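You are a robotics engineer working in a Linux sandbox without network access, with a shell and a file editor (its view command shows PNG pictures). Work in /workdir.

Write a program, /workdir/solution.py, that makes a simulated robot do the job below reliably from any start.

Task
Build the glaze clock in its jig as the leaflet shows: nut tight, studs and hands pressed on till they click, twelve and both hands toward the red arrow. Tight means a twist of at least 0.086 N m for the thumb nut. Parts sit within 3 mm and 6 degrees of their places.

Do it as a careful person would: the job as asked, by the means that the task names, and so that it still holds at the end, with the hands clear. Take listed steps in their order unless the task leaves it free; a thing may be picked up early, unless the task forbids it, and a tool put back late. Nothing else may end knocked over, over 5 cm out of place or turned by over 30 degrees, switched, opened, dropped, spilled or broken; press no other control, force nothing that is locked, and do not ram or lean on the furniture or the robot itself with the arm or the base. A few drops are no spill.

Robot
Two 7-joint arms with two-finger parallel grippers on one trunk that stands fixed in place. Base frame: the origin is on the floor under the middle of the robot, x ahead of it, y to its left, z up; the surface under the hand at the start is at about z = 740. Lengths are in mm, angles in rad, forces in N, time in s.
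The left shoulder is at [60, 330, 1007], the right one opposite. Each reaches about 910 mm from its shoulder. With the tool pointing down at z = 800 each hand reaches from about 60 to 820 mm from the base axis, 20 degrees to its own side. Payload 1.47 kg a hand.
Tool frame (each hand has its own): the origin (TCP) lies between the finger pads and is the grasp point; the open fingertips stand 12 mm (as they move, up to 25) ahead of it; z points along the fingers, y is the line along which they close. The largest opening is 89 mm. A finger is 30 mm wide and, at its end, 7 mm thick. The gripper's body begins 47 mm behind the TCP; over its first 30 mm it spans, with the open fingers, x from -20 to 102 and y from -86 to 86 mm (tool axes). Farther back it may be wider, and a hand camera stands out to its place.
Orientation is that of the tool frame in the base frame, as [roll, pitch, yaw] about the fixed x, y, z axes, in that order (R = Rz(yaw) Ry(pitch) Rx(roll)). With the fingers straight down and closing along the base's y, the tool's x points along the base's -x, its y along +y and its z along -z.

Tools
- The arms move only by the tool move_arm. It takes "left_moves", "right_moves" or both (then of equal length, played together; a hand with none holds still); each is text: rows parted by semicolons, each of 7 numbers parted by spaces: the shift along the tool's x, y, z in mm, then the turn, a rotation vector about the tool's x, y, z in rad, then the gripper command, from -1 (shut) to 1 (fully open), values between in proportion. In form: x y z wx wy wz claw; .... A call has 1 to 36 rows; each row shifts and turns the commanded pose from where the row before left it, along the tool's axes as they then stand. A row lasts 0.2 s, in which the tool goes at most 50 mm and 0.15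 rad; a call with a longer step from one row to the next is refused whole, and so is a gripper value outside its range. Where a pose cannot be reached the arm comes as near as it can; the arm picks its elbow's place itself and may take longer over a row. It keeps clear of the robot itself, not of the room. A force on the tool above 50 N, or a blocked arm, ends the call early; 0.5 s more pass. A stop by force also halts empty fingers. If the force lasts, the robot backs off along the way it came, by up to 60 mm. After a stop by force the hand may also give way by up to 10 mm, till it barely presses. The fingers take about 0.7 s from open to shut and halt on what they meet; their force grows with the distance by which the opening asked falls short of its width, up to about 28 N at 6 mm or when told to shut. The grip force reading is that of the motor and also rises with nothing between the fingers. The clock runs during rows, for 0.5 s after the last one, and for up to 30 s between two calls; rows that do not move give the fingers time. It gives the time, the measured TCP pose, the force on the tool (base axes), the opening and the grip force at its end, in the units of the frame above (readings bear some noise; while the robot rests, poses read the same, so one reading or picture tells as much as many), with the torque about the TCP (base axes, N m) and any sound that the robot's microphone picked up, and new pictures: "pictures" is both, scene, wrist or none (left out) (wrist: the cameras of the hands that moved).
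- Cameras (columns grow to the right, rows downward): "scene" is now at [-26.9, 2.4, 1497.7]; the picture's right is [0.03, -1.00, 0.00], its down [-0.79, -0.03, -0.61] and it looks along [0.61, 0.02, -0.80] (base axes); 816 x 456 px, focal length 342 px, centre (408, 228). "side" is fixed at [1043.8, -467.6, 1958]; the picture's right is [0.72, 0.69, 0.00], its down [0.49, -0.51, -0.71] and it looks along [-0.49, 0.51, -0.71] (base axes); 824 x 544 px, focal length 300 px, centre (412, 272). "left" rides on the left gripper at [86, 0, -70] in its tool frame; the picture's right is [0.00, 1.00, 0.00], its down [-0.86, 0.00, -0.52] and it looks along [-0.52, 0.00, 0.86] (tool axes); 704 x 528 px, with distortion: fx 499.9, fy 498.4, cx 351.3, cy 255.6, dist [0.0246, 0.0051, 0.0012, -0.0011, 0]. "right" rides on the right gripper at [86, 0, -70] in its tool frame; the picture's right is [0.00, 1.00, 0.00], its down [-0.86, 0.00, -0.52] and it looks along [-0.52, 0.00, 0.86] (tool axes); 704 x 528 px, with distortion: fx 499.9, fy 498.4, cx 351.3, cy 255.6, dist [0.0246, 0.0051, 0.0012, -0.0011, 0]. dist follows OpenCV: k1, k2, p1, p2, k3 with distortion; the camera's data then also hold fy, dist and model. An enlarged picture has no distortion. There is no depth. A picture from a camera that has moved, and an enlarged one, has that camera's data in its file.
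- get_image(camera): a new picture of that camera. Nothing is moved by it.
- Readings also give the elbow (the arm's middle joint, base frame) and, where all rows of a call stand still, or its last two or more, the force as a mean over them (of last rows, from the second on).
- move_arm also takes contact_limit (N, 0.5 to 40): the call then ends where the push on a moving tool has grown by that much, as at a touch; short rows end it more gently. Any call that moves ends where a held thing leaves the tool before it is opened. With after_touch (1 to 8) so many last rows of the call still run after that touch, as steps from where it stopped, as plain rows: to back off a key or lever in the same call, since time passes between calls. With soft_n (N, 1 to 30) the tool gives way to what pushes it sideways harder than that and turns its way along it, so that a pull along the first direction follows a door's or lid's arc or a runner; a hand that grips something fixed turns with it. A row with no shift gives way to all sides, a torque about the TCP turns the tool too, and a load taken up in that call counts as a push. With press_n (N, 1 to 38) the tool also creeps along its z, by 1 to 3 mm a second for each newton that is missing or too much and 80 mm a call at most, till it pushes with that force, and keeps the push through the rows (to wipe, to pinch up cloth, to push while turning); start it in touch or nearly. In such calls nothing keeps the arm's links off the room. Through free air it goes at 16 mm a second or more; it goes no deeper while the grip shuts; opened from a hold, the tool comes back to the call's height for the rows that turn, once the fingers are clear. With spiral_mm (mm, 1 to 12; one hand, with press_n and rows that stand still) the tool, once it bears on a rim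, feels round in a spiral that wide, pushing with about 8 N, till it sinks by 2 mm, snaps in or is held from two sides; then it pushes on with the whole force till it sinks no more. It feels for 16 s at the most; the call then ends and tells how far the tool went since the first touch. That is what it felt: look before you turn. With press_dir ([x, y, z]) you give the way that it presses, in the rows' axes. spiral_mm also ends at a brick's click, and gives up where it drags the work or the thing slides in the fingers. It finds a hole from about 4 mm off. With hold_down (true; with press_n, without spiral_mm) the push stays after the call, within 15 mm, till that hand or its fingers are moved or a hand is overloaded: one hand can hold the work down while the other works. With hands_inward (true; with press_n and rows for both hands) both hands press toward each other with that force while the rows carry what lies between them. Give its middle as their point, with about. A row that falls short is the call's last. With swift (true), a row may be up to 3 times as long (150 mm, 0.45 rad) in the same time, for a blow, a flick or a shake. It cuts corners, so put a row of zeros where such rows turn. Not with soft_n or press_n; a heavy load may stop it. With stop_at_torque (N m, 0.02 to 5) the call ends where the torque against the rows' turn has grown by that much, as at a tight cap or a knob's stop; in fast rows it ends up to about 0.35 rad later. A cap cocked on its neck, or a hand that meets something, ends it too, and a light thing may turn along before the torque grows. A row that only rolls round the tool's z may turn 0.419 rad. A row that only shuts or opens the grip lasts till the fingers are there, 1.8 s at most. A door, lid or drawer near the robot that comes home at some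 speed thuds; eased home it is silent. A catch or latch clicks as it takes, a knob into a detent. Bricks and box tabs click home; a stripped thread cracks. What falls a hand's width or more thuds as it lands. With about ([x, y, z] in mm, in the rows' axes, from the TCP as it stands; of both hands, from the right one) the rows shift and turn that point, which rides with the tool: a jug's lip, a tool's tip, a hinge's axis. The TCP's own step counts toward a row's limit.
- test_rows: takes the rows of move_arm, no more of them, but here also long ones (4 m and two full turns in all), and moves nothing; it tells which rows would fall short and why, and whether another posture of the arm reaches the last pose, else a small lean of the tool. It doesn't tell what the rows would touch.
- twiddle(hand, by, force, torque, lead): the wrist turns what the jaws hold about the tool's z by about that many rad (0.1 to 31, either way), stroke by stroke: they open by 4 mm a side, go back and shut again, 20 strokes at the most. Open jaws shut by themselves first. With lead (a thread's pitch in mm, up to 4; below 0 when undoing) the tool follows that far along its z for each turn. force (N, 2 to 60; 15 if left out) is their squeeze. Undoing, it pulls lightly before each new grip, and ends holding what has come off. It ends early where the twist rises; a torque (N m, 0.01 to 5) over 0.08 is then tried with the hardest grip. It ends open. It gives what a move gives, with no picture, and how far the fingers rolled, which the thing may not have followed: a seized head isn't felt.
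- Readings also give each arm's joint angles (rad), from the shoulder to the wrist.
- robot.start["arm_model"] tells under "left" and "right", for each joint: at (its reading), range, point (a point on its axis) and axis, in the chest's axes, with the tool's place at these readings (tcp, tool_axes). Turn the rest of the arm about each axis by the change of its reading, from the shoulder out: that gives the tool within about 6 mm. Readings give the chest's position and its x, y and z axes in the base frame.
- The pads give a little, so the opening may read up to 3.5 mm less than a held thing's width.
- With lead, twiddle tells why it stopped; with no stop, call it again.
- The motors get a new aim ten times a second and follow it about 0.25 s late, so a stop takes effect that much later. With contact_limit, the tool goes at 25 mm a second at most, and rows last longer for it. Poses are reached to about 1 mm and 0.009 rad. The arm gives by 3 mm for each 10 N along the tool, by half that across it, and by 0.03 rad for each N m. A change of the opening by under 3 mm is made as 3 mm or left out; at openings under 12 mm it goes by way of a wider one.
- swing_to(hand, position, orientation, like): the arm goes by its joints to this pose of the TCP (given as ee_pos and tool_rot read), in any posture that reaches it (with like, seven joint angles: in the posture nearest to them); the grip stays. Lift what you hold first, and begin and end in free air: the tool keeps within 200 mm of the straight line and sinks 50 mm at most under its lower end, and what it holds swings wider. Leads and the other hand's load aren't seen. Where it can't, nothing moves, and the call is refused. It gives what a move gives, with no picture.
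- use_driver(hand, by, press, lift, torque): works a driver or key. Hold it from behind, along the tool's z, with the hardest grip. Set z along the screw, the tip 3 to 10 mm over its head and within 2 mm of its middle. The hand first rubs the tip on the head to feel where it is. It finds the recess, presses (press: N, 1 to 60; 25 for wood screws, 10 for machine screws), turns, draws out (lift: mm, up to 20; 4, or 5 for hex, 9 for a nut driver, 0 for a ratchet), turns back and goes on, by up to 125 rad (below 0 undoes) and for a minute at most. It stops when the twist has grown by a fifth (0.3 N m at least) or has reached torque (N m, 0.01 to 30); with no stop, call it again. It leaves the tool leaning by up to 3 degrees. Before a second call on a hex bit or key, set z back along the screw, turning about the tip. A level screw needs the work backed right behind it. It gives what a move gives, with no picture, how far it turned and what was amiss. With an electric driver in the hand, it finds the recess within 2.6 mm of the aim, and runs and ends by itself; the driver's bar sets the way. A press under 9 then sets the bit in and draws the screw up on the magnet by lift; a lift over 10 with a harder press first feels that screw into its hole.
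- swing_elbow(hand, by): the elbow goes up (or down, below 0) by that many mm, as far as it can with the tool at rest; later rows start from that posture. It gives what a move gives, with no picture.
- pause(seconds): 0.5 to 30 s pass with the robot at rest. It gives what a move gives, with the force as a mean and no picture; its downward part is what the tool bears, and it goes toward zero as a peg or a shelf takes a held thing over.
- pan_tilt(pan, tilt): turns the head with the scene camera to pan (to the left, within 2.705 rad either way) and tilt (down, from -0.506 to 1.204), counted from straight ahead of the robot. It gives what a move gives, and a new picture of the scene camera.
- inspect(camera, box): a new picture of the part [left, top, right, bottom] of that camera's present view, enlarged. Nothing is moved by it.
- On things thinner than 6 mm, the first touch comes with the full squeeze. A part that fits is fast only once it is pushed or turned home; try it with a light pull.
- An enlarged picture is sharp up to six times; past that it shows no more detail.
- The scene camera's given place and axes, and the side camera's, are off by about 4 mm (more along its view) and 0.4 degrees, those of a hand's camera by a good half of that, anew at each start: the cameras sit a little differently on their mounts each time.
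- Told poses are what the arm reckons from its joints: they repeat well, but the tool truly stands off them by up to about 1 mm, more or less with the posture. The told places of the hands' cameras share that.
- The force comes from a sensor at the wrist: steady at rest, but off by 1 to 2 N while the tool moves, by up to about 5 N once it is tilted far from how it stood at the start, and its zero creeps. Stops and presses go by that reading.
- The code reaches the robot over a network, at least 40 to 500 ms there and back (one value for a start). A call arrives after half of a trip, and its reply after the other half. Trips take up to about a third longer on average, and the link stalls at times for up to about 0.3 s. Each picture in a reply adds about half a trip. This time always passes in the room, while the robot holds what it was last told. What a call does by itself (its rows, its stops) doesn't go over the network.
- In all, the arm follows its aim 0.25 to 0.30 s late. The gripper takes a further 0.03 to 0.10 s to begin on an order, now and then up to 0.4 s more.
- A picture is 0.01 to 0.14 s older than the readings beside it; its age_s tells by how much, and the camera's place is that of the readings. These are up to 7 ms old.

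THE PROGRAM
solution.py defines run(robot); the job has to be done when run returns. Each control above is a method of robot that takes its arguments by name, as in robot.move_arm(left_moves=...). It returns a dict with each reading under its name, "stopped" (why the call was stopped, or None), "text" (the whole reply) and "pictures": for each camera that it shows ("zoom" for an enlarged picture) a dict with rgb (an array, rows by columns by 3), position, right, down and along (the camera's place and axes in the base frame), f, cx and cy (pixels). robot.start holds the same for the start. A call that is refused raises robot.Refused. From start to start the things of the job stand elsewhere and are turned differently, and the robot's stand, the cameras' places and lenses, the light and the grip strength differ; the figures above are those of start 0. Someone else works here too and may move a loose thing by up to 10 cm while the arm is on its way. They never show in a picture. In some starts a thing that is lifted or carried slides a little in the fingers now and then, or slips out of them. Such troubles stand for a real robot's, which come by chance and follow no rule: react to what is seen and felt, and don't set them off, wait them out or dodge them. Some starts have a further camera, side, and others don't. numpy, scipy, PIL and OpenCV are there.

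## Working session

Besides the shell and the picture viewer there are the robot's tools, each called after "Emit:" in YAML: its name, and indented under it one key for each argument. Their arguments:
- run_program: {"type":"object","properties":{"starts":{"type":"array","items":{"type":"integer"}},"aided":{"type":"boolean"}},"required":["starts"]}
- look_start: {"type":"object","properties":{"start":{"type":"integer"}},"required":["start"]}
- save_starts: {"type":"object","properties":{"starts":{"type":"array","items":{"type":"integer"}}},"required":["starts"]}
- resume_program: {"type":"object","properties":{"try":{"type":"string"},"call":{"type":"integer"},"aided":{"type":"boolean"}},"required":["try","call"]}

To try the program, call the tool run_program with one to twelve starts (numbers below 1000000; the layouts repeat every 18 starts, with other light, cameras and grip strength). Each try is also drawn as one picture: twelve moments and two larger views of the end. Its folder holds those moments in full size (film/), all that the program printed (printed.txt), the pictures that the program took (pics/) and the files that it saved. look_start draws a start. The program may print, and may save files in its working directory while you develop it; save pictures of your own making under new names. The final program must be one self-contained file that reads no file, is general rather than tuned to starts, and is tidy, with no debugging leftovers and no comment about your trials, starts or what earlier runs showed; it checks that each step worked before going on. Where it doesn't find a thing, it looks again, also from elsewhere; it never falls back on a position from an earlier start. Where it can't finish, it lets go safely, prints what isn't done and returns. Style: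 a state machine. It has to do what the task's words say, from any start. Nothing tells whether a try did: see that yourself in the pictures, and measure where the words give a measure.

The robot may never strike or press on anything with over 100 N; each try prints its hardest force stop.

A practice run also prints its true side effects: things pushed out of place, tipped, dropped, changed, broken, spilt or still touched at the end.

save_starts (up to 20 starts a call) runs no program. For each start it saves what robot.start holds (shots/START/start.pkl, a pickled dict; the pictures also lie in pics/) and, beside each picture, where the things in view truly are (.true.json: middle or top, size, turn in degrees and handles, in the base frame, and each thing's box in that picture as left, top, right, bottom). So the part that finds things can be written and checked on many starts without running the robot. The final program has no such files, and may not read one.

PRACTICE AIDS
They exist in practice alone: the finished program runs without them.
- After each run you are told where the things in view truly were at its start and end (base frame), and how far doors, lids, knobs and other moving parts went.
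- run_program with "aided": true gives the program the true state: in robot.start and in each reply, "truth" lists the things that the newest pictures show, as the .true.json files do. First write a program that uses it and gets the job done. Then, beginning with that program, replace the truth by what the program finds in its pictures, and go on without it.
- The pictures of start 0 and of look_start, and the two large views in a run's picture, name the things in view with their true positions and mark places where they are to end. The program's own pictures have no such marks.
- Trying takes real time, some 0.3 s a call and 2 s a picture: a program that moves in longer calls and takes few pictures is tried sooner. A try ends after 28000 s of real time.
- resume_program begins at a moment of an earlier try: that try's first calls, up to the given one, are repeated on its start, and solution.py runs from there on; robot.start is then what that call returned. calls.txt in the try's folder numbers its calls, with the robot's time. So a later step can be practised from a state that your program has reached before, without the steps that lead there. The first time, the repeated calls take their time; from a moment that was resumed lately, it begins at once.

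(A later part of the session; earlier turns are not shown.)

```bash
cd /workdir && cat src/80_job.py dev/tail.py dev/nv.py /tmp/t.py
```

```text
# --------------------------------------------------------------------------
# The job, as a state machine
# --------------------------------------------------------------------------

NUT_PITCH = 1.0
NUT_TORQUE = 0.13                 # N m; safely over what counts as tight
SETBACKS_FOR_A_PART = 7


class State(Enum):
    PREPARE = auto()
    SURVEY = auto()
    NEXT_PART = auto()
    LOCATE = auto()
    SEARCH = auto()
    FIT_MOVEMENT = auto()
    FIT_FACE = auto()
    PUT_ON_FITTING = auto()
    TIGHTEN_NUT = auto()
    TAKE_STUD = auto()
    HAND_OVER = auto()
    PUT_IN_STUD = auto()
    PRESS_HOME = auto()
    PUSH_HOME = auto()
    CHECK_PART = auto()
    RECOVER = auto()
    FINISH = auto()
    DONE = auto()


class Job:
    """Each state has a method of its name, which does one step and gives the state to follow."""

    def __init__(self, robot):
        self.robot = robot
        self.crew = Handlers(robot)
        self.bench = self.crew.bench
        self.placer, self.picker = self.crew.arms
        self.part = None              # the part that is being worked on
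        self.seat = None              # its place, once that has been chosen
        self.arm = None               # the arm that has set it there
        self.clicks = 0               # the clicks heard before that
        self.setbacks = Counter()
        self.trouble = None

    def run(self):
        state = State.PREPARE
        while state is not State.DONE:
            note(f"== {state.name} {self.part.name if self.part else ''}")
            try:
                state = getattr(self, state.name.lower())()
            except Setback as setback:
                note(f"!! {setback}")
                self.trouble = setback
                self.setbacks[self.part] += 1
                if self.setbacks[self.part] > SETBACKS_FOR_A_PART + 3:
                    state = State.DONE
                else:
                    state = State.RECOVER
        self.report()

    def report(self):
        left = [part.name for part in LEAFLET_ORDER if part not in self.bench.fitted]
        print(f"Not fitted: {', '.join(left)}; {self.trouble}." if left else "The clock is built.")

    # Getting to know the bench

    def prepare(self):
        for arm in self.crew.arms:
            arm.calibrate(self.robot.start["pictures"][arm.side])
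        return State.SURVEY

    def survey(self):
        crew, bench = self.crew, self.bench
        for arm in crew.arms:
            arm.swing(crew.parking(arm, 1140.0))
        views = crew.scene_close_ups()
        plan = Plan(views, *bench.area(), TABLE_Z + 10, 4)
        bench.frames.clear()
        for board in BOARDS:
            frame = board.find(plan, all_yaws(10), ~bench.cover(plan, margin=25))
            if frame is None:
                raise Setback(f"the {board.name} is not in view")
            bench[board] = frame
        bench.take_stock(views)
        told_jig = bench[JIG]
        near = [crew.measure_board(board) for board in reversed(BOARDS)]
        crew.correct(views, told_jig)
        bench.frames = {board: bench[board] for board in BOARDS}
        bench.take_stock(views)
        for view, board in zip(near, reversed(BOARDS)):
            bench.see_studs(view, place(bench[board]), 170)
        self.placer, self.picker = crew.nearest_first(place(bench[JIG]) + 20 * Y)
        return State.NEXT_PART

    def next_part(self):
        """Follows the leaflet; studs that the face would cover are laid aside before it goes on."""
        bench = self.bench
        part = next((part for part in LEAFLET_ORDER if part not in bench.fitted), None)
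        if part is FACE:
            part = next((stud for stud in STUDS if self.in_the_way(stud)), FACE)
        if part is None:
            return State.FINISH
        if part is not self.part:
            self.part, self.crew.failed_grips = part, []
        self.seat = self.arm = None
        return State.LOCATE

    def in_the_way(self, stud):
        bench = self.bench
        return (stud in bench.frames and self.setbacks[stud] < 3 and
                flat_distance(apply(bench[stud], STUD_MIDDLE), place(bench[JIG])) < RIM_OUTSIDE + 28)

    def handling(self):
        if self.part in STUDS:
            return State.TAKE_STUD
        return {MOVEMENT: State.FIT_MOVEMENT, FACE: State.FIT_FACE}.get(self.part,
                                                                        State.PUT_ON_FITTING)

    def locate(self):
        """Looks closely at the place where the part was last seen."""
        crew, bench, part = self.crew, self.bench, self.part
        if part not in bench.frames:
            return State.SEARCH
        known = bench[part]
        distance = {MOVEMENT: 220, FACE: 270}.get(part, 175)
        by_picker = part in STUDS and flat_distance(place(known), self.picker.chain.shoulder) < 740
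        view = crew.look(place(known), distance, [self.picker, self.placer] if by_picker else None)
        frame = part.measure(view, known) if part in FITTINGS else None
        if frame is not None:
            bench[part] = frame
        elif not bench.see(view, part, place(known), 150 if part is FACE else 115,
                           None if part is FACE else bench.floor_under(place(known))):
            note("not seen " + part.name, view)
            return State.SEARCH
        note("located " + part.name, view, bench[part], part.outline)
        if part not in STUDS and STUDS[-1] not in bench.fitted:
            bench.see_studs(view, place(bench[part]), 150)
        return self.handling()

    def search(self):
        """Looks over the whole table with the hands' cameras, from the last known place outward."""
        crew, bench, part = self.crew, self.bench, self.part
        jig = place(bench[JIG])
        last = place(bench.frames.pop(part)) if part in bench.frames else jig
        shift = 35 * toward(2.4 * self.setbacks[part])
        points = [at_height(jig + shift + (x, y, 0), TABLE_Z) for x in (-130, 50)
                  for y in range(-420, 421, 210)]
        for point in [at_height(last, TABLE_Z),
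                      *sorted(points, key=lambda point: flat_distance(point, last))]:
            try:
                view = crew.look(point, 310)
            except OutOfReach:
                continue
            note("search " + part.name, view)
            for floor in bench.floors():
                if bench.see(view, part, point, 230, floor):
                    return State.LOCATE
        raise Setback(f"the {part.name} is nowhere to be seen")

    # The movement and the face

    def fit_movement(self):
        crew, bench = self.crew, self.bench
        seat = bench[JIG]
        grip = crew.choose(MOVEMENT, movement_grips([self.placer, self.picker], bench[MOVEMENT], seat))
        arm = grip.arm
        crew.take(MOVEMENT, grip)
        crew.show_load(arm, seat, 24)
        crew.lower(arm, seat, 18)
        crew.let_go(arm, 16)
        views = []
        for roll in (0.5, -1.0):
            crew.travel(arm, pose(place(seat) + 125 * Z,
                                  pointing_down(arm.facing(place(seat)) + arm.sign * roll)),
                        FULL_OPENING)
            views.append(arm.view())
        fit = fit_outline(views, seat, MOVEMENT.outline, [2, 2, 3, 0, 0, .05], [4, 2, 1, 0.5])
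        note("seated movement", views[0], fit, MOVEMENT.outline)
        if fit.share < 0.55 or not lies_near(fit.frame, seat, 2.5, 0.06):
            raise Setback("the movement does not sit in the jig")
        bench[MOVEMENT] = pose(at_height(place(fit.frame), seat[2, 3]), fit.frame[:3, :3])
        bench.fitted.append(MOVEMENT)
        for view in views:
            bench.see_studs(view, place(seat), 150)
        return State.NEXT_PART

    def fit_face(self):
        crew, bench = self.crew, self.bench
        seat = flat_pose(place(bench[MOVEMENT]) + (CASE_HEIGHT + DIAL_THICKNESS) * Z,
                         yaw_of(bench[JIG]))
        grip = crew.choose(FACE, face_grips([self.placer, self.picker], bench[FACE], seat))
        arm, over_pin = grip.arm, PIN_TOP - CASE_HEIGHT
        crew.take(FACE, grip)
        crew.show_load(arm, seat, over_pin + 10)
        crew.lower(arm, seat, over_pin + 3)
        crew.let_go(arm, 14)
        view = crew.look(place(seat), 200, [arm])
        fit = fit_outline([view], seat, FACE.outline, [2, 2, 4, .05, .05, .05], [5, 3, 2, 1, 0.5])
        note("seated face", view, fit, FACE.outline)
        if fit.share < 0.55 or not lies_near(fit.frame, seat, 3.5, 0.06):
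            raise Setback("the face does not sit on the movement")
        bench[FACE] = upright(fit.frame)
        bench.fitted.append(FACE)
        return State.NEXT_PART

    # The washer, the nut and the hands

    def bring_to_seat(self, arm, height):
        """Sets the load on its seat on the face, where it may first touch from that height."""
        crew, load = self.crew, arm.load
        view = crew.show_load(arm, self.seat, height + 12)
        face = crew.measure_face(view, load.part.solids(arm.tool @ load.held))
        self.seat = face @ inverse(self.bench[FACE]) @ self.seat
        self.bench[FACE] = face
        self.arm, self.clicks = arm, arm.clicks
        crew.lower(arm, self.seat, height + 3)

    def put_on_fitting(self):
        crew, bench, part = self.crew, self.bench, self.part
        seat = flat_pose(place(bench[FACE]) + part.seat * Z, yaw_of(bench[JIG]))
        floor = bench.floor_height(bench.floor_under(place(bench[part]) + Z))
        grip = crew.choose(part, fitting_grips(crew.nearest_first(place(bench[part])), part,
                                               bench[part], seat, floor + 0.3))
        crew.take(part, grip)
        self.seat = grip.goal @ grip.arm.load.held
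        self.bring_to_seat(grip.arm, bench[MOVEMENT][2, 3] + PIN_TOP - seat[2, 3])
        if part.blade:
            return State.PRESS_HOME
        if part is NUT:
            grip.arm.press(4)
        crew.let_go(grip.arm)
        return State.TIGHTEN_NUT if part is NUT else State.CHECK_PART

    def tighten_nut(self):
        crew, bench = self.crew, self.bench
        top = place(self.seat) + NUT.caught * Z
        arm = next(arm for arm in (self.arm, crew.other(self.arm))
                   if arm.reaches(fingers_at(top, arm.facing(top), 20), 30))
        tool = fingers_at(place(bench[NUT]) + NUT.tips * Z, arm.facing(top), 2 * NUT.radius)
        crew.travel(arm, lifted(tool, 35), 2 * NUT.radius + 10)
        arm.feel_to(tool)
        for _ in range(5):
            reply = arm.call("twiddle", hand=arm.side, by=25, force=15, torque=NUT_TORQUE,
                             lead=NUT_PITCH)
            arm.aim, arm.opening = arm.tool, arm.width
            if "rose to the torque" in reply["text"]:
                arm.back_off(45 * Z)
                self.arm = arm
                return State.CHECK_PART
        raise Setback("the nut does not come tight")

    # The studs

    def take_stud(self):
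        """Takes the stud by its peg if that can be done, and else lays it where it can."""
        crew, bench, stud = self.crew, self.bench, self.part
        frame = bench[stud]
        floor = bench.floor_height(bench.floor_under(place(frame)))
        grips = list(head_grips([self.picker, self.placer], frame, floor))
        if abs(frame[2, 2]) < 0.15 and NUT in bench.fitted:
            grips.append(peg_grip(self.picker, frame, floor))
        grip = crew.choose(stud, grips)
        crew.take(stud, grip)
        if grip.slide:
            grip.arm.load.held = pose((-FINGER_HALF_WIDTH, 0, grip.arm.load.held[2, 3]),
                                      turn(-math.pi / 2 * Y))
            return State.HAND_OVER
        crew.shift_stud(grip.arm, self.picker)
        return State.NEXT_PART

    def stud_stance(self):
        """The stud's seat, and how the placer has to hold it to keep clear of the rim."""
        bench, arm = self.bench, self.placer
        hole = apply(bench[FACE], self.part.hole)
        outward = heading(hole - place(bench[FACE]))
        ways = []
        for yaw, along in ((outward, 5), (outward + math.pi, -5)):
            seat = flat_pose(hole, yaw)
            held = pose((along, 0, tip_ahead(2 * STUD_RADIUS) + 3.0), PEG_DOWN)
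            tool = seat @ inverse(held)
            if arm.reaches(tool) and arm.reaches(lifted(tool, 50)):
                cramped = max(12 - self.crew.room(tool, 22, (FACE, *STUDS)), 0)
                ways.append((strain(arm, tool) + cramped, seat, held))
        if not ways:
            raise Setback(f"the hole for the {self.part.name} is out of reach")
        return min(ways, key=lambda way: way[0])[1:]

    def hand_over(self):
        """The picker offers the head, and the placer takes it from behind, crosswise."""
        crew, picker, placer, stud = self.crew, self.picker, self.placer, self.part
        self.seat, held = self.stud_stance()
        side = placer.sign
        to_peg, picker_z = unit([0, -side, -1]), unit([0, side, -1])
        spot = place(self.bench[JIG]) + (-30, -side * 135, 70)
        offer = pose((0, 0, 0), np.c_[to_peg, np.cross(picker_z, to_peg), picker_z])
        crew.travel(picker, shifted(offer, spot - apply(offer, place(picker.load.held))))
        crew.check_load(picker)
        frame = pose(place(picker.tool @ picker.load.held),
                     np.c_[X, np.cross(-to_peg, X), -to_peg])
        tool = frame @ inverse(held)
        crew.go(placer, shifted(tool, -80 * to_peg), 44)
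        placer.move(shifted(tool, -30 * to_peg), step=CAREFUL)
        view = placer.view()
        fit = fit_outline([view], frame, head_outline, [2, 2, 1, .05, .05, 0], [4, 2, 1, 0.5])
        note("offered " + stud.name, view, fit, head_outline)
        note(f"      offer change {np.round(place(inverse(frame) @ fit.frame), 2)} {np.round(turn_vector((inverse(frame) @ fit.frame)[:3, :3]), 3)}")
        crew.check_load(picker)
        if fit.share > 0.35:
            tool = fit.frame @ inverse(held)
        placer.move(tool @ pose(-15 * Z), step=CAREFUL, opening=28)
        if placer.feel_to(tool) > 3:
            raise Setback(f"the fingers met the {stud.name} too soon")
        placer.grip(SHUT)
        if not placer.holds(2 * STUD_RADIUS):
            raise Setback(f"the {stud.name} was missed in the air")
        picker.grip(16)
        picker.load = None
        placer.load = Load(stud, held, placer.tool, 2 * STUD_RADIUS)
        placer.move(placer.aim @ pose(-25 * Z), step=CAREFUL)
        picker.move(picker.aim @ pose(-50 * Z))
        return State.PUT_IN_STUD

    def put_in_stud(self):
        self.bring_to_seat(self.placer, PEG_LENGTH + 1)
        return State.PRESS_HOME

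    # Making a part fast, and checking it

    def press_home(self):
        """Presses the held part in, no harder than it takes to make it click."""
        arm = self.arm
        for force in (10, 16, 22):
            if arm.clicks == self.clicks:
                arm.press(force)
                note(f"      seat miss {np.round(place(inverse(self.seat) @ arm.tool @ arm.load.held), 2)}")
        self.crew.let_go(arm, 6.0 if self.part in STUDS else 10.0)
        return State.CHECK_PART if arm.clicks > self.clicks else State.PUSH_HOME

    def push_home(self):
        """Pushes on top of a part with the shut fingertips, where a grip slid on it."""
        arm, part = self.arm, self.part
        top = place(self.seat) + (STUD_TOP if part in STUDS else part.height) * Z
        tool = fingers_at(top, yaw_of(arm.aim), 0, along=place(inverse(arm.aim) @ self.seat)[0])
        arm.move(lifted(tool, 30), opening=SHUT)
        arm.move(lifted(tool, 10), step=CAREFUL)
        arm.feel_to(lifted(tool, -1), 3)
        note(f"      top at {arm.tool[2, 3] - tool[2, 3]:.1f}")
        for force in (20, 28, 36):
            if arm.clicks == self.clicks:
                arm.press(force)
        note(f"      top at {arm.tool[2, 3] - tool[2, 3]:.1f}")
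        arm.back_off(45 * Z)
        return State.CHECK_PART

    def check_part(self):
        """Looks whether the part sits on its seat."""
        crew, bench, part = self.crew, self.bench, self.part
        self.arm.move(lifted(self.arm.aim, 10), opening=50)
        view = self.arm.view()
        face = crew.measure_face(view, part.solids(self.seat))
        seat = face @ inverse(bench[FACE]) @ self.seat
        fit = fit_outline([view], seat, head_outline if part in STUDS else part.outline,
                          [.3, .3, 3, 0, 0, .1 if part in (HOUR_HAND, MINUTE_HAND) else 0],
                          [3, 2, 1, 0.5])
        note("check " + part.name, view, fit, head_outline if part in STUDS else part.outline)
        note(f"      sits {np.round(place(inverse(seat) @ fit.frame), 2)} {yaw_of(inverse(seat) @ fit.frame):.3f}")
        bench[part] = self.seat
        bench.fitted.append(part)
        return State.NEXT_PART

    # When a step has not worked

    def recover(self):
        """Brings the hands clear, and puts down what they still hold."""
        crew, bench = self.crew, self.bench
        for arm in (self.placer, self.picker):
            arm.aim = arm.tool
            if arm.load and not arm.holds(arm.load.width):
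                bench[arm.load.part] = pose(at_height(place(arm.aim @ arm.load.held), TABLE_Z))
                arm.load = None
            if not arm.load:
                arm.grip(min(arm.width + 6, FULL_OPENING))
            arm.back_off(-40 * arm.aim[:3, 2])
        for arm in (self.placer, self.picker):
            if arm.load and arm.load.source[2, 2] > -0.72 and arm.load.part in STUDS:
                crew.shift_stud(arm, self.picker)
            elif arm.load:
                crew.lay_down(arm, arm.load.source)
        if self.setbacks[self.part] > SETBACKS_FOR_A_PART:
            return State.FINISH
        return State.NEXT_PART if bench.leaflets else State.SURVEY

    def finish(self):
        for arm in self.crew.arms:
            self.crew.park(arm)
        return State.DONE


def lies_near(frame, seat, distance, angle):
    off = inverse(seat) @ frame
    return np.linalg.norm(place(off)) < distance and np.linalg.norm(turn_vector(off[:3, :3])) < angle


def run(robot):
    Job(robot).run()


# ---- development only ----
import traceback, pickle, time as _time
_log = open("log.txt", "w", buffering=1)
_count = [0]
def note(text, view=None, fit=None, outline=None):
    if view is not None:
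        frame = fit.frame if isinstance(fit, Fit) else fit
        views = view
        im = view.rgb.copy()
        if frame is not None and outline is not None:
            pts = outline(apply(inverse(frame), place(view.camera)))[0]
            px = view.project(apply(frame, pts))
            for p, ok in zip(px, view.shows(px)):
                cv2.circle(im, (int(p[0]), int(p[1])), 0, (255, 0, 255) if ok else (0, 255, 255), -1)
        _count[0] += 1
        name = "n%03d_%s" % (_count[0], text.replace(" ", "_")[:30])
        cv2.imwrite(name + ".jpg", im[..., ::-1], [cv2.IMWRITE_JPEG_QUALITY, 92])
        with open(name + ".pkl", "wb") as f:
            pickle.dump(dict(png=cv2.imencode(".jpg", view.rgb, [cv2.IMWRITE_JPEG_QUALITY, 98, cv2.IMWRITE_JPEG_SAMPLING_FACTOR, cv2.IMWRITE_JPEG_SAMPLING_FACTOR_444])[1], clear=cv2.imencode(".png", view.clear)[1], camera=view.camera, gain=view.gain, focal=view.focal, centre=view.centre, lens=view.lens, frame=frame), f)
        text = name + (" share %.2f/%d" % (fit.share, fit.seen) if isinstance(fit, Fit) else "") + (" at %s" % np.round(place(frame), 1) if frame is not None else "")
    _log.write(text + "\n")
_call = Arm.call
_READ = ("time_s", "left_", "right_", "chest", "head pan", "left joints", "right joints", "stops so far")
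def _logged(self, control, **a):
    r = _call(self, control, **a)
    if control not in ("get_image", "inspect"):
        s = self.side
        extra = " | ".join(l for l in r["text"].split("\n") if l and not l.startswith(_READ))
        opts = {k: v for k, v in a.items() if not k.endswith("_moves") and k not in ("hand", "position", "orientation", "like", "press_dir")}
        n = a[s + "_moves"].count(";") + 1 if s + "_moves" in a else ""
        _log.write(f"   {r['time_s']:.1f} {s[0]} {control[:4]}{n} {opts or ''} p{r[s + '_ee_pos']} w{r[s + '_width']} F{r[s + '_ft_force']} q3={r[s + '_joint angles'][2]} {extra}\n")
    return r
Arm.call = _logged
_run = run
def run(robot):
    try:
        _run(robot)
    except Exception:
        note(traceback.format_exc()); print("crashed")
"""Loads the views saved by note()."""
import sys, glob, pickle; sys.path.insert(0, '/workdir/dev')
import lib; from lib import *
lib.note = lambda *a, **k: None
def nview(path):
    d = pickle.load(open(glob.glob(path if path.endswith('.pkl') else path + '*.pkl')[0], 'rb'))
    rgb = cv2.imdecode(d['png'], 1)
    v = View(dict(rgb=rgb, f=d['focal'][0], fy=d['focal'][1], cx=d['centre'][0], cy=d['centre'][1], dist=d['lens']), d['camera'], d['gain'])
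    v.clear = cv2.imdecode(d['clear'], 0)
    return v, d['frame']
def crop(view, frame, outline, half=70, zoom=4, centre=None):
    c = view.project(place(frame) if centre is None else centre); x0, y0 = (c - half).astype(int)
    M = np.float32([[zoom, 0, -x0 * zoom + (zoom - 1) / 2], [0, zoom, -y0 * zoom + (zoom - 1) / 2]])
    im = cv2.warpAffine(view.rgb, M, (2 * half * zoom, 2 * half * zoom), flags=cv2.INTER_CUBIC)
    if outline is not None:
        pts = outline(apply(inverse(frame), place(view.camera)))[0]
        px = view.project(apply(frame, pts))
        for p, ok in zip((px - (x0, y0)) * zoom, view.shows(px)):
            cv2.circle(im, (int(p[0]), int(p[1])), 1, (255, 0, 255) if ok else (0, 255, 255), -1)
    return im
def sheet(ims, cols, path='/tmp/m.png'):
    while len(ims) % cols: ims.append(np.zeros_like(ims[0]))
    cv2.imwrite(path, np.vstack([np.hstack(ims[i:i + cols]) for i in range(0, len(ims), cols)])[..., ::-1])
import sys; sys.path.insert(0,'/workdir/dev')
from nv import *
np.set_printoptions(precision=2, suppress=True)
STAGES=((BUSH_RADIUS, 0, 10.0), (PIPE_RADIUS, 11, 19.3), (PIN_RADIUS, 20, 27.3))
def shaft(lowest):
    def outline(eye):
        parts=[]
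        for i,(r,lo,hi) in enumerate(STAGES):
            if hi<lowest+3: continue
            o=hull_outline(eye,turned_points([(r,max(lo,lowest)),(r,hi)]),0.6)
            keep=o[0][:,2]>max(lo,lowest)+0.5
            for r2,lo2,hi2 in STAGES[i+1:]: keep&=~behind(o[0],eye,r2+0.6,lo2-1,hi2)
            parts.append(chosen(o,keep))
        return joined(parts)
    return outline
ims=[]
for r in ('008_start19','008_start20'):
  for tag,low,part in (('seated_face',0,None),('held_washer',0,WASHER),('held_nut',2,NUT),('check_nut',10,None)):
    v,fr=nview(f'/workdir/runs/{r}/*{tag}')
    _,face=nview(f'/workdir/runs/{r}/*seated_face')
    vv=v.less(part.solids(fr)) if part else v
    face=fit_outline([vv],upright(face),FACE.outline,[3,3,1,0,0,.08],[5,3,2,1,.5]).frame
    f=fit_outline([vv],face,shaft(low),[1,1,0,0,0,0],[2,1,.5,.3])
    g=fit_outline([vv],face,shaft(low),[1,1,2,0,0,0],[2,1,.5,.3])
    print(r,tag,place(inverse(face)@f.frame),round(f.share,2),f.seen,'free z',place(inverse(face)@g.frame),'yaw',round(yaw_of(face),3),place(f.frame))
    ims.append(crop(vv,f.frame,shaft(low),48,4,place(f.frame)+12*Z))
sheet(ims,4)
# colours
for r in ('008_start19','008_start20'):
  for f in sorted(glob.glob(f'/workdir/runs/{r}/*located_green*.pkl'))[:2]:
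    v,fr=nview(f); px=v.project(apply(fr,STUD_MIDDLE))+grid(10,10,2)
    hsv=cv2.cvtColor(np.float32(v.balanced(px))[None],cv2.COLOR_RGB2HSV)[0]; print(np.percentile(hsv,[15,50,85],axis=0).T, np.log(np.median(hsv[:,2])+.03))
v,fr=nview('/workdir/runs/008_start18/n002'); px=np.array([541,197])+grid(7,7,2)
hsv=cv2.cvtColor(np.float32(v.balanced(px))[None],cv2.COLOR_RGB2HSV)[0]; print(np.percentile(hsv,[15,50,85],axis=0).T, np.log(np.median(hsv[:,2])+.03))
f=fit_outline([v],fr,RACK.outline,[3,3,0,0,0,.03],[4,2,1]); 
for hx,hy in ((40,120),(42,120),(42,118),(42,122),(44,120),(43,119)):
    b=Board('r',hx,hy,12); f=fit_outline([v],fr,b.outline,[3,3,0,0,0,.03],[5,3,2,1,.6],0.5); print(hx,hy,f.share,place(f.frame))
```

```bash
cd /workdir && ls runs/008_start19 | head -30; ls runs; ls start0/pics; sed -n 1,140p runs/008_start19/log.txt | cut -c1-220
```

```text
calls.txt
film
film.png
log.txt
n001_board.jpg
n001_board.pkl
n002_board.jpg
n002_board.pkl
n003_board.jpg
n003_board.pkl
n004_located_movement.jpg
n004_located_movement.pkl
n005_take_movement.jpg
n005_take_movement.pkl
n006_held_movement.jpg
n006_held_movement.pkl
n007_seated_movement.jpg
n007_seated_movement.pkl
n008_located_teal_stud.jpg
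n008_located_teal_stud.pkl
n009_take_teal_stud.jpg
n009_take_teal_stud.pkl
n010_located_brown_stud.jpg
n010_located_brown_stud.pkl
n011_take_brown_stud.jpg
n011_take_brown_stud.pkl
n012_located_face.jpg
n012_located_face.pkl
n013_take_face.jpg
n013_take_face.pkl
002_start0
003_start0
004_start19
004_start22
004_start24
004_start25
005_start18
005_start20
005_start21
005_start26
005_start27
005_start28
005_start29
005_start30
005_start31
005_start32
005_start33
005_start34
006_start18
006_start27
006_start33
007_start18
007_start19
008_start18
008_start19
008_start20
000_left.json
000_left.png
000_right.json
000_right.png
000_scene.json
000_scene.png
000_side.json
000_side.png
== PREPARE 
== SURVEY 
   4.0 l swin  p[300.1, 419.9, 1140.5] w88.7 F[-0.3, -0.2, -0.2] q3=0.0 
   7.6 r swin  p[299.5, -419.5, 1140.1] w88.7 F[-0.1, -0.2, -0.3] q3=-0.007 
stud red stud [592. -33. 748.] 0.83
stud orange stud [ 814. -118.  748.] 0.79
stud yellow stud [ 726. -361.  748.] 0.89
stud green stud [ 643. -259.  748.] 0.92
stud teal stud [676.   0. 748.] 0.79
stud blue stud [519. -99. 748.] 0.68
stud purple stud [ 696. -304.  748.] 0.93
stud pink stud [796.  99. 748.] 0.93
stud white stud [519.  60. 748.] 0.86
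stud tan stud [ 763. -295.  748.] 0.93
stud brown stud [624. 191. 748.] 0.85
stud black stud [813.  99. 748.] 0.82
   13.7 r move10  p[566.3, -151.2, 915.6] w88.7 F[-0.3, -0.4, 0.1] q3=0.386 
n001_board share 0.85/66 at [ 591.3 -141.8  750. ]
   15.2 r move3  p[691.9, -160.3, 954.0] w88.7 F[-0.5, -0.2, 0.1] q3=0.314 
n002_board share 0.51/79 at [ 715.8 -154.6  752. ]
   18.4 r move11  p[299.3, -419.3, 959.7] w88.7 F[0.1, -0.1, -0.3] q3=0.017 
   21.3 l move11  p[640.2, 108.8, 940.1] w88.7 F[-0.8, 0.2, 0.4] q3=0.386 
n003_board share 0.99/78 at [665.2  99.8 752. ]
stud red stud [591. -31. 748.] 0.82
stud orange stud [ 813. -118.  748.] 0.78
stud yellow stud [ 722. -360.  748.] 0.89
stud green stud [ 641. -258.  748.] 0.92
stud teal stud [675.   0. 748.] 0.80
stud blue stud [516. -97. 748.] 0.69
stud purple stud [ 693. -304.  748.] 0.93
stud pink stud [797.  99. 748.] 0.94
stud white stud [518.  62. 748.] 0.87
stud tan stud [ 761. -295.  748.] 0.94
stud brown stud [626. 191. 748.] 0.85
stud black stud [813.  98. 748.] 0.81
      saw red stud [589.9 -39.5 748. ] axis [ 0.37  0.93 -0.03] merit 0.92 score 1.57
      saw green stud [ 644.1 -255.6  748. ] axis [-0.98 -0.19 -0.03] merit 0.95 score 1.41
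      saw blue stud [525.2 -94.7 748. ] axis [-0.87 -0.49 -0.03] merit 0.76 score 1.47
      saw orange stud [ 813.6 -112.4  748. ] axis [-0.57 -0.82 -0.03] merit 0.95 score 1.57
      saw green stud [ 645.  -256.5  748. ] axis [-0.94 -0.34 -0.03] merit 0.92 score 1.63
      saw teal stud [678.6  -3.1 748. ] axis [-0.87  0.5  -0.03] merit 0.85 score 1.57
      saw purple stud [ 692.  -294.7  748. ] axis [ 0.04 -1.   -0.03] merit 0.95 score 1.65
      saw white stud [ 835.2 -303.2  748. ] axis [-0.03 -1.   -0.03] merit 0.67 score 1.68
      saw tan stud [ 763.2 -294.7  748. ] axis [-0.99  0.1  -0.03] merit 0.96 score 1.44
      saw red stud [590.9 -39.4 748. ] axis [ 0.35  0.93 -0.03] merit 0.96 score 1.72
      saw teal stud [679.3  -1.9 748. ] axis [-0.88  0.48 -0.03] merit 0.89 score 1.34
      saw white stud [510.3  60.3 745.8] axis [0.63 0.06 0.78] merit 0.94 score 1.21
      saw brown stud [624.1 195.3 754.6] axis [-0.11 -0.59 -0.8 ] merit 0.90 score 1.52
== NEXT_PART 
== LOCATE movement
   27.7 l move7  p[460.9, 305.3, 864.4] w88.7 F[-0.7, 0.4, -0.3] q3=0.222 
n004_located_movement at [499.6 304.5 740. ]
      saw pink stud [419.3 160.2 748. ] axis [ 0.73  0.68 -0.03] merit 0.71 score 1.39
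      saw black stud [421.  218.1 748. ] axis [ 0.47  0.88 -0.03] merit 0.74 score 1.41
== FIT_MOVEMENT movement
      grip cost 0.0 -> 0.0 room 23.9 left slide 0.0 width 8.0 gap 16 lean 0.00 roll -0.09
   29.8 l move4  p[499.9, 303.8, 813.2] w51.9 F[-0.2, 0.0, 0.1] q3=0.243 
n005_take_movement share 0.66/114 at [499.3 304.7 740. ]
      moved by [-0.26  0.23  0.  ]
   31.3 l move1  p[499.7, 303.8, 813.2] w24.1 F[-0.1, 0.0, 0.1] q3=0.244 
   32.2 l move1  p[498.9, 305.2, 803.4] w24.1 F[-0.2, -0.1, -0.1] q3=0.239 
   34.2 l move7 {'contact_limit': 5.0} p[499.3, 305.2, 784.1] w24.1 F[-0.2, 0.0, 0.0] q3=0.23 
   35.3 l move1  p[499.3, 305.3, 784.1] w7.5 F[-0.1, 0.0, 0.1] q3=0.23 
   39.4 l move17  p[665.2, 100.4, 819.8] w7.5 F[-0.2, 0.0, -0.8] q3=0.333 
n006_held_movement share 0.81/79 at [665.6 100.4 775.9]
      held change [ 0.39 -0.24  0.16] [-0.001  0.008  0.009]
   40.6 l move1  p[665.6, 100.2, 814.4] w7.5 F[-0.3, -0.1, -0.6] q3=0.33 
   43.0 l move7 {'contact_limit': 3} p[665.6, 100.1, 796.4] w7.5 F[-0.5, 0.1, 0.4] q3=0.318 stopped in row 7 (left hand): the force on the tool changed by as much as was asked; the commanded pose now lies on the row's li
      seat miss [0.47 0.53 0.46]
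   44.1 l move1  p[665.6, 100.1, 796.4] w24.4 F[-0.3, 0.0, 0.1] q3=0.318 
   45.8 l move1  p[665.1, 100.9, 840.0] w24.4 F[-0.1, 0.1, 0.0] q3=0.33 
   48.3 l move5  p[665.7, 99.0, 877.8] w88.7 F[-0.3, 0.0, -0.2] q3=0.215 
   51.4 l move11  p[665.2, 99.1, 877.8] w88.7 F[-0.3, 0.0, 0.0] q3=0.468 
n007_seated_movement share 0.66/212 at [665.9 100.3 752.2]
      saw teal stud [679.   -1.9 748. ] axis [-0.86  0.5  -0.03] merit 0.88 score 1.42
      saw brown stud [623.4 195.9 754.5] axis [-0.1  -0.61 -0.79] merit 0.89 score 1.60
      saw black stud [518.3  61.2 754.9] axis [ 0.44  0.16 -0.89] merit 0.75 score 0.95
      saw pink stud [788.3 106.  748. ] axis [ 0.73 -0.69 -0.03] merit 0.88 score 1.48
      saw brown stud [623.9 195.7 754.6] axis [-0.12 -0.57 -0.81] merit 0.94 score 1.30
== NEXT_PART movement
== LOCATE teal stud
   55.9 l move13  p[299.0, 419.8, 959.8] w88.7 F[-0.1, 0.1, 0.0] q3=0.136 
   59.0 r move12  p[645.5, -20.1, 826.0] w88.7 F[0.1, -0.3, 0.5] q3=0.318 
   59.8 r move1  p[645.1, -20.2, 826.1] w88.7 F[-0.4, -0.4, 0.0] q3=0.318 
   60.7 r move1  p[645.2, -20.1, 828.3] w88.7 F[-0.4, -0.3, -0.1] q3=0.319 
      saw red stud [590.8 -39.3 748. ] axis [ 0.37  0.93 -0.03] merit 0.96 score 1.74
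      saw teal stud [679.   -2.3 748. ] axis [-0.88  0.48 -0.03] merit 0.90 score 1.44
n008_located_teal_stud at [679.   -2.3 748. ]
== TAKE_STUD teal stud
      grip cost 0.6 -> 11.4 room 0.1 right slide 0.0 width 15.9 gap 9 lean 0.00 roll -0.99
      grip cost 0.9 -> 4.9 room 2.0 right slide 0.0 width 15.9 gap 9 lean 0.00 roll -0.98
      grip cost 1.5 -> 2.0 room 3.9 right slide 0.0 width 20.7 gap 9 lean 0.00 roll 0.58
   64.1 r move8  p[673.3, -3.9, 797.2] w58.0 F[-0.1, -0.4, -0.3] q3=0.401 
n009_take_teal_stud share 0.89/79 at [678.9  -2.  748. ]
      moved by [-0.13  0.27  0.  ]
   65.6 r move1  p[673.1, -4.1, 796.5] w29.9 F[-0.1, -0.1, -0.2] q3=0.403 
   66.5 r move1  p[672.4, -5.1, 786.8] w29.9 F[0.0, 0.0, 0.2] q3=0.401 
   68.5 r move7 {'contact_limit': 5.0} p[672.2, -4.1, 765.8] w29.9 F[0.1, 0.8, -0.2] q3=0.396 
   69.6 r move1  p[672.4, -5.1, 766.7] w20.3 F[0.0, -0.1, -0.4] q3=0.398 
   73.2 r move14  p[494.1, -6.8, 789.4] w20.3 F[0.2, -0.1, -0.1] q3=0.504 
   75.8 r move8 {'contact_limit': 3} p[493.7, -6.9, 766.6] w20.3 F[-0.1, -0.2, -0.1] q3=0.478 stopped in row 8 (right hand): the force on the tool changed by as much as was asked; the commanded pose now lies on the row's
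   76.8 r move1  p[493.7, -7.0, 766.5] w26.4 F[-0.2, -0.2, -0.2] q3=0.478 
   77.7 r move1  p[493.8, -6.8, 811.3] w26.4 F[0.0, 0.0, -0.5] q3=0.524 
== NEXT_PART teal stud
== LOCATE brown stud
   81.0 r move12  p[300.6, -418.2, 961.6] w26.4 F[0.3, 0.0, -0.4] q3=0.082 
   81.9 r move1  p[300.8, -419.4, 961.8] w26.4 F[0.2, -0.1, -0.5] q3=0.082 
   82.7 r move1  p[300.0, -419.7, 960.3] w26.4 F[0.1, 0.1, -0.4] q3=0.077 
   86.0 l move9  p[586.7, 203.7, 835.1] w88.7 F[-0.8, 0.4, 0.1] q3=0.394 
      saw brown stud [623.7 196.1 754.5] axis [-0.13 -0.61 -0.78] merit 0.80 score 1.45
n010_located_brown_stud at [623.7 196.1 754.5]
== TAKE_STUD brown stud
      grip cost 1.5 -> 5.5 room 2.0 left slide 0.0 width 15.9 gap 9 lean 0.00 roll -1.55
      grip cost 1.8 -> 1.8 room 5.9 left slide 0.0 width 15.9 gap 9 lean 0.00 roll -1.55
   90.6 l move15  p[625.1, 200.2, 797.0] w52.8 F[-0.3, 0.1, 0.3] q3=0.656 
n011_take_brown_stud share 0.96/74 at [623.8 196.2 754.5]
      moved by [0.08 0.13 0.  ]
   92.9 l move1  p[625.1, 199.4, 797.2] w24.9 F[-0.5, 0.1, 0.2] q3=0.654 
   93.8 l move1  p[624.5, 199.4, 786.9] w24.9 F[-0.3, 0.1, 0.1] q3=0.641 
   95.8 l move7 {'contact_limit': 5.0} p[625.1, 201.5, 766.7] w24.9 F[-0.4, 0.0, 0.1] q3=0.616 
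   96.9 l move1  p[625.3, 201.4, 766.9] w15.7 F[-0.3, 0.1, 0.2] q3=0.616 
   100.2 l move13  p[496.9, 151.4, 789.0] w15.7 F[-0.3, 0.1, -0.1] q3=0.557 
   102.5 l move8 {'contact_limit': 3} p[496.8, 150.8, 767.5] w15.7 F[-0.2, 0.3, -0.1] q3=0.522 
   103.6 l move1  p[496.9, 150.9, 767.4] w22.0 F[-0.3, 0.2, 0.0] q3=0.522 
   104.5 l move1  p[497.2, 150.5, 812.6] w22.0 F[-0.2, 0.2, 0.4] q3=0.586 
== NEXT_PART brown stud
== LOCATE face
   107.2 l move10  p[672.2, 437.5, 920.5] w88.7 F[-0.8, 0.2, -0.2] q3=0.318 
n012_located_face at [699.2 441.8 746.7]
== FIT_FACE face
      grip cost 0.0 -> 0.0 room 13.1 left slide 0.0 width 8.0 gap 16 lean 0.00 roll -0.01
   109.4 l move5  p[702.3, 359.3, 803.8] w51.9 F[-0.4, 0.6, -0.3] q3=0.298 
n013_take_face share 0.86/100 at [698.5 442.  746.7]
      moved by [-0.73  0.23  0.  ]
   110.7 l move1  p[702.2, 360.1, 803.3] w24.1 F[-0.5, 0.2, -0.1] q3=0.298 
   111.6 l move1  p[701.9, 360.1, 793.7] w24.1 F[-0.3, 0.2, -0.2] q3=0.293 
   113.7 l move7 {'contact_limit': 5.0} p[701.5, 360.1, 773.4] w24.1 F[-0.4, -0.1, 0.1] q3=0.284 
   115.0 l move1  p[701.5, 359.6, 773.2] w6.1 F[0.2, -1.2, 0.0] q3=0.284 
   120.5 l move24  p[645.2, 20.8, 844.5] w6.4 F[-0.4, -0.2, -3.8] q3=0.443 
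n014_held_face share 0.91/87 at [665.5 101.2 814.4]
```

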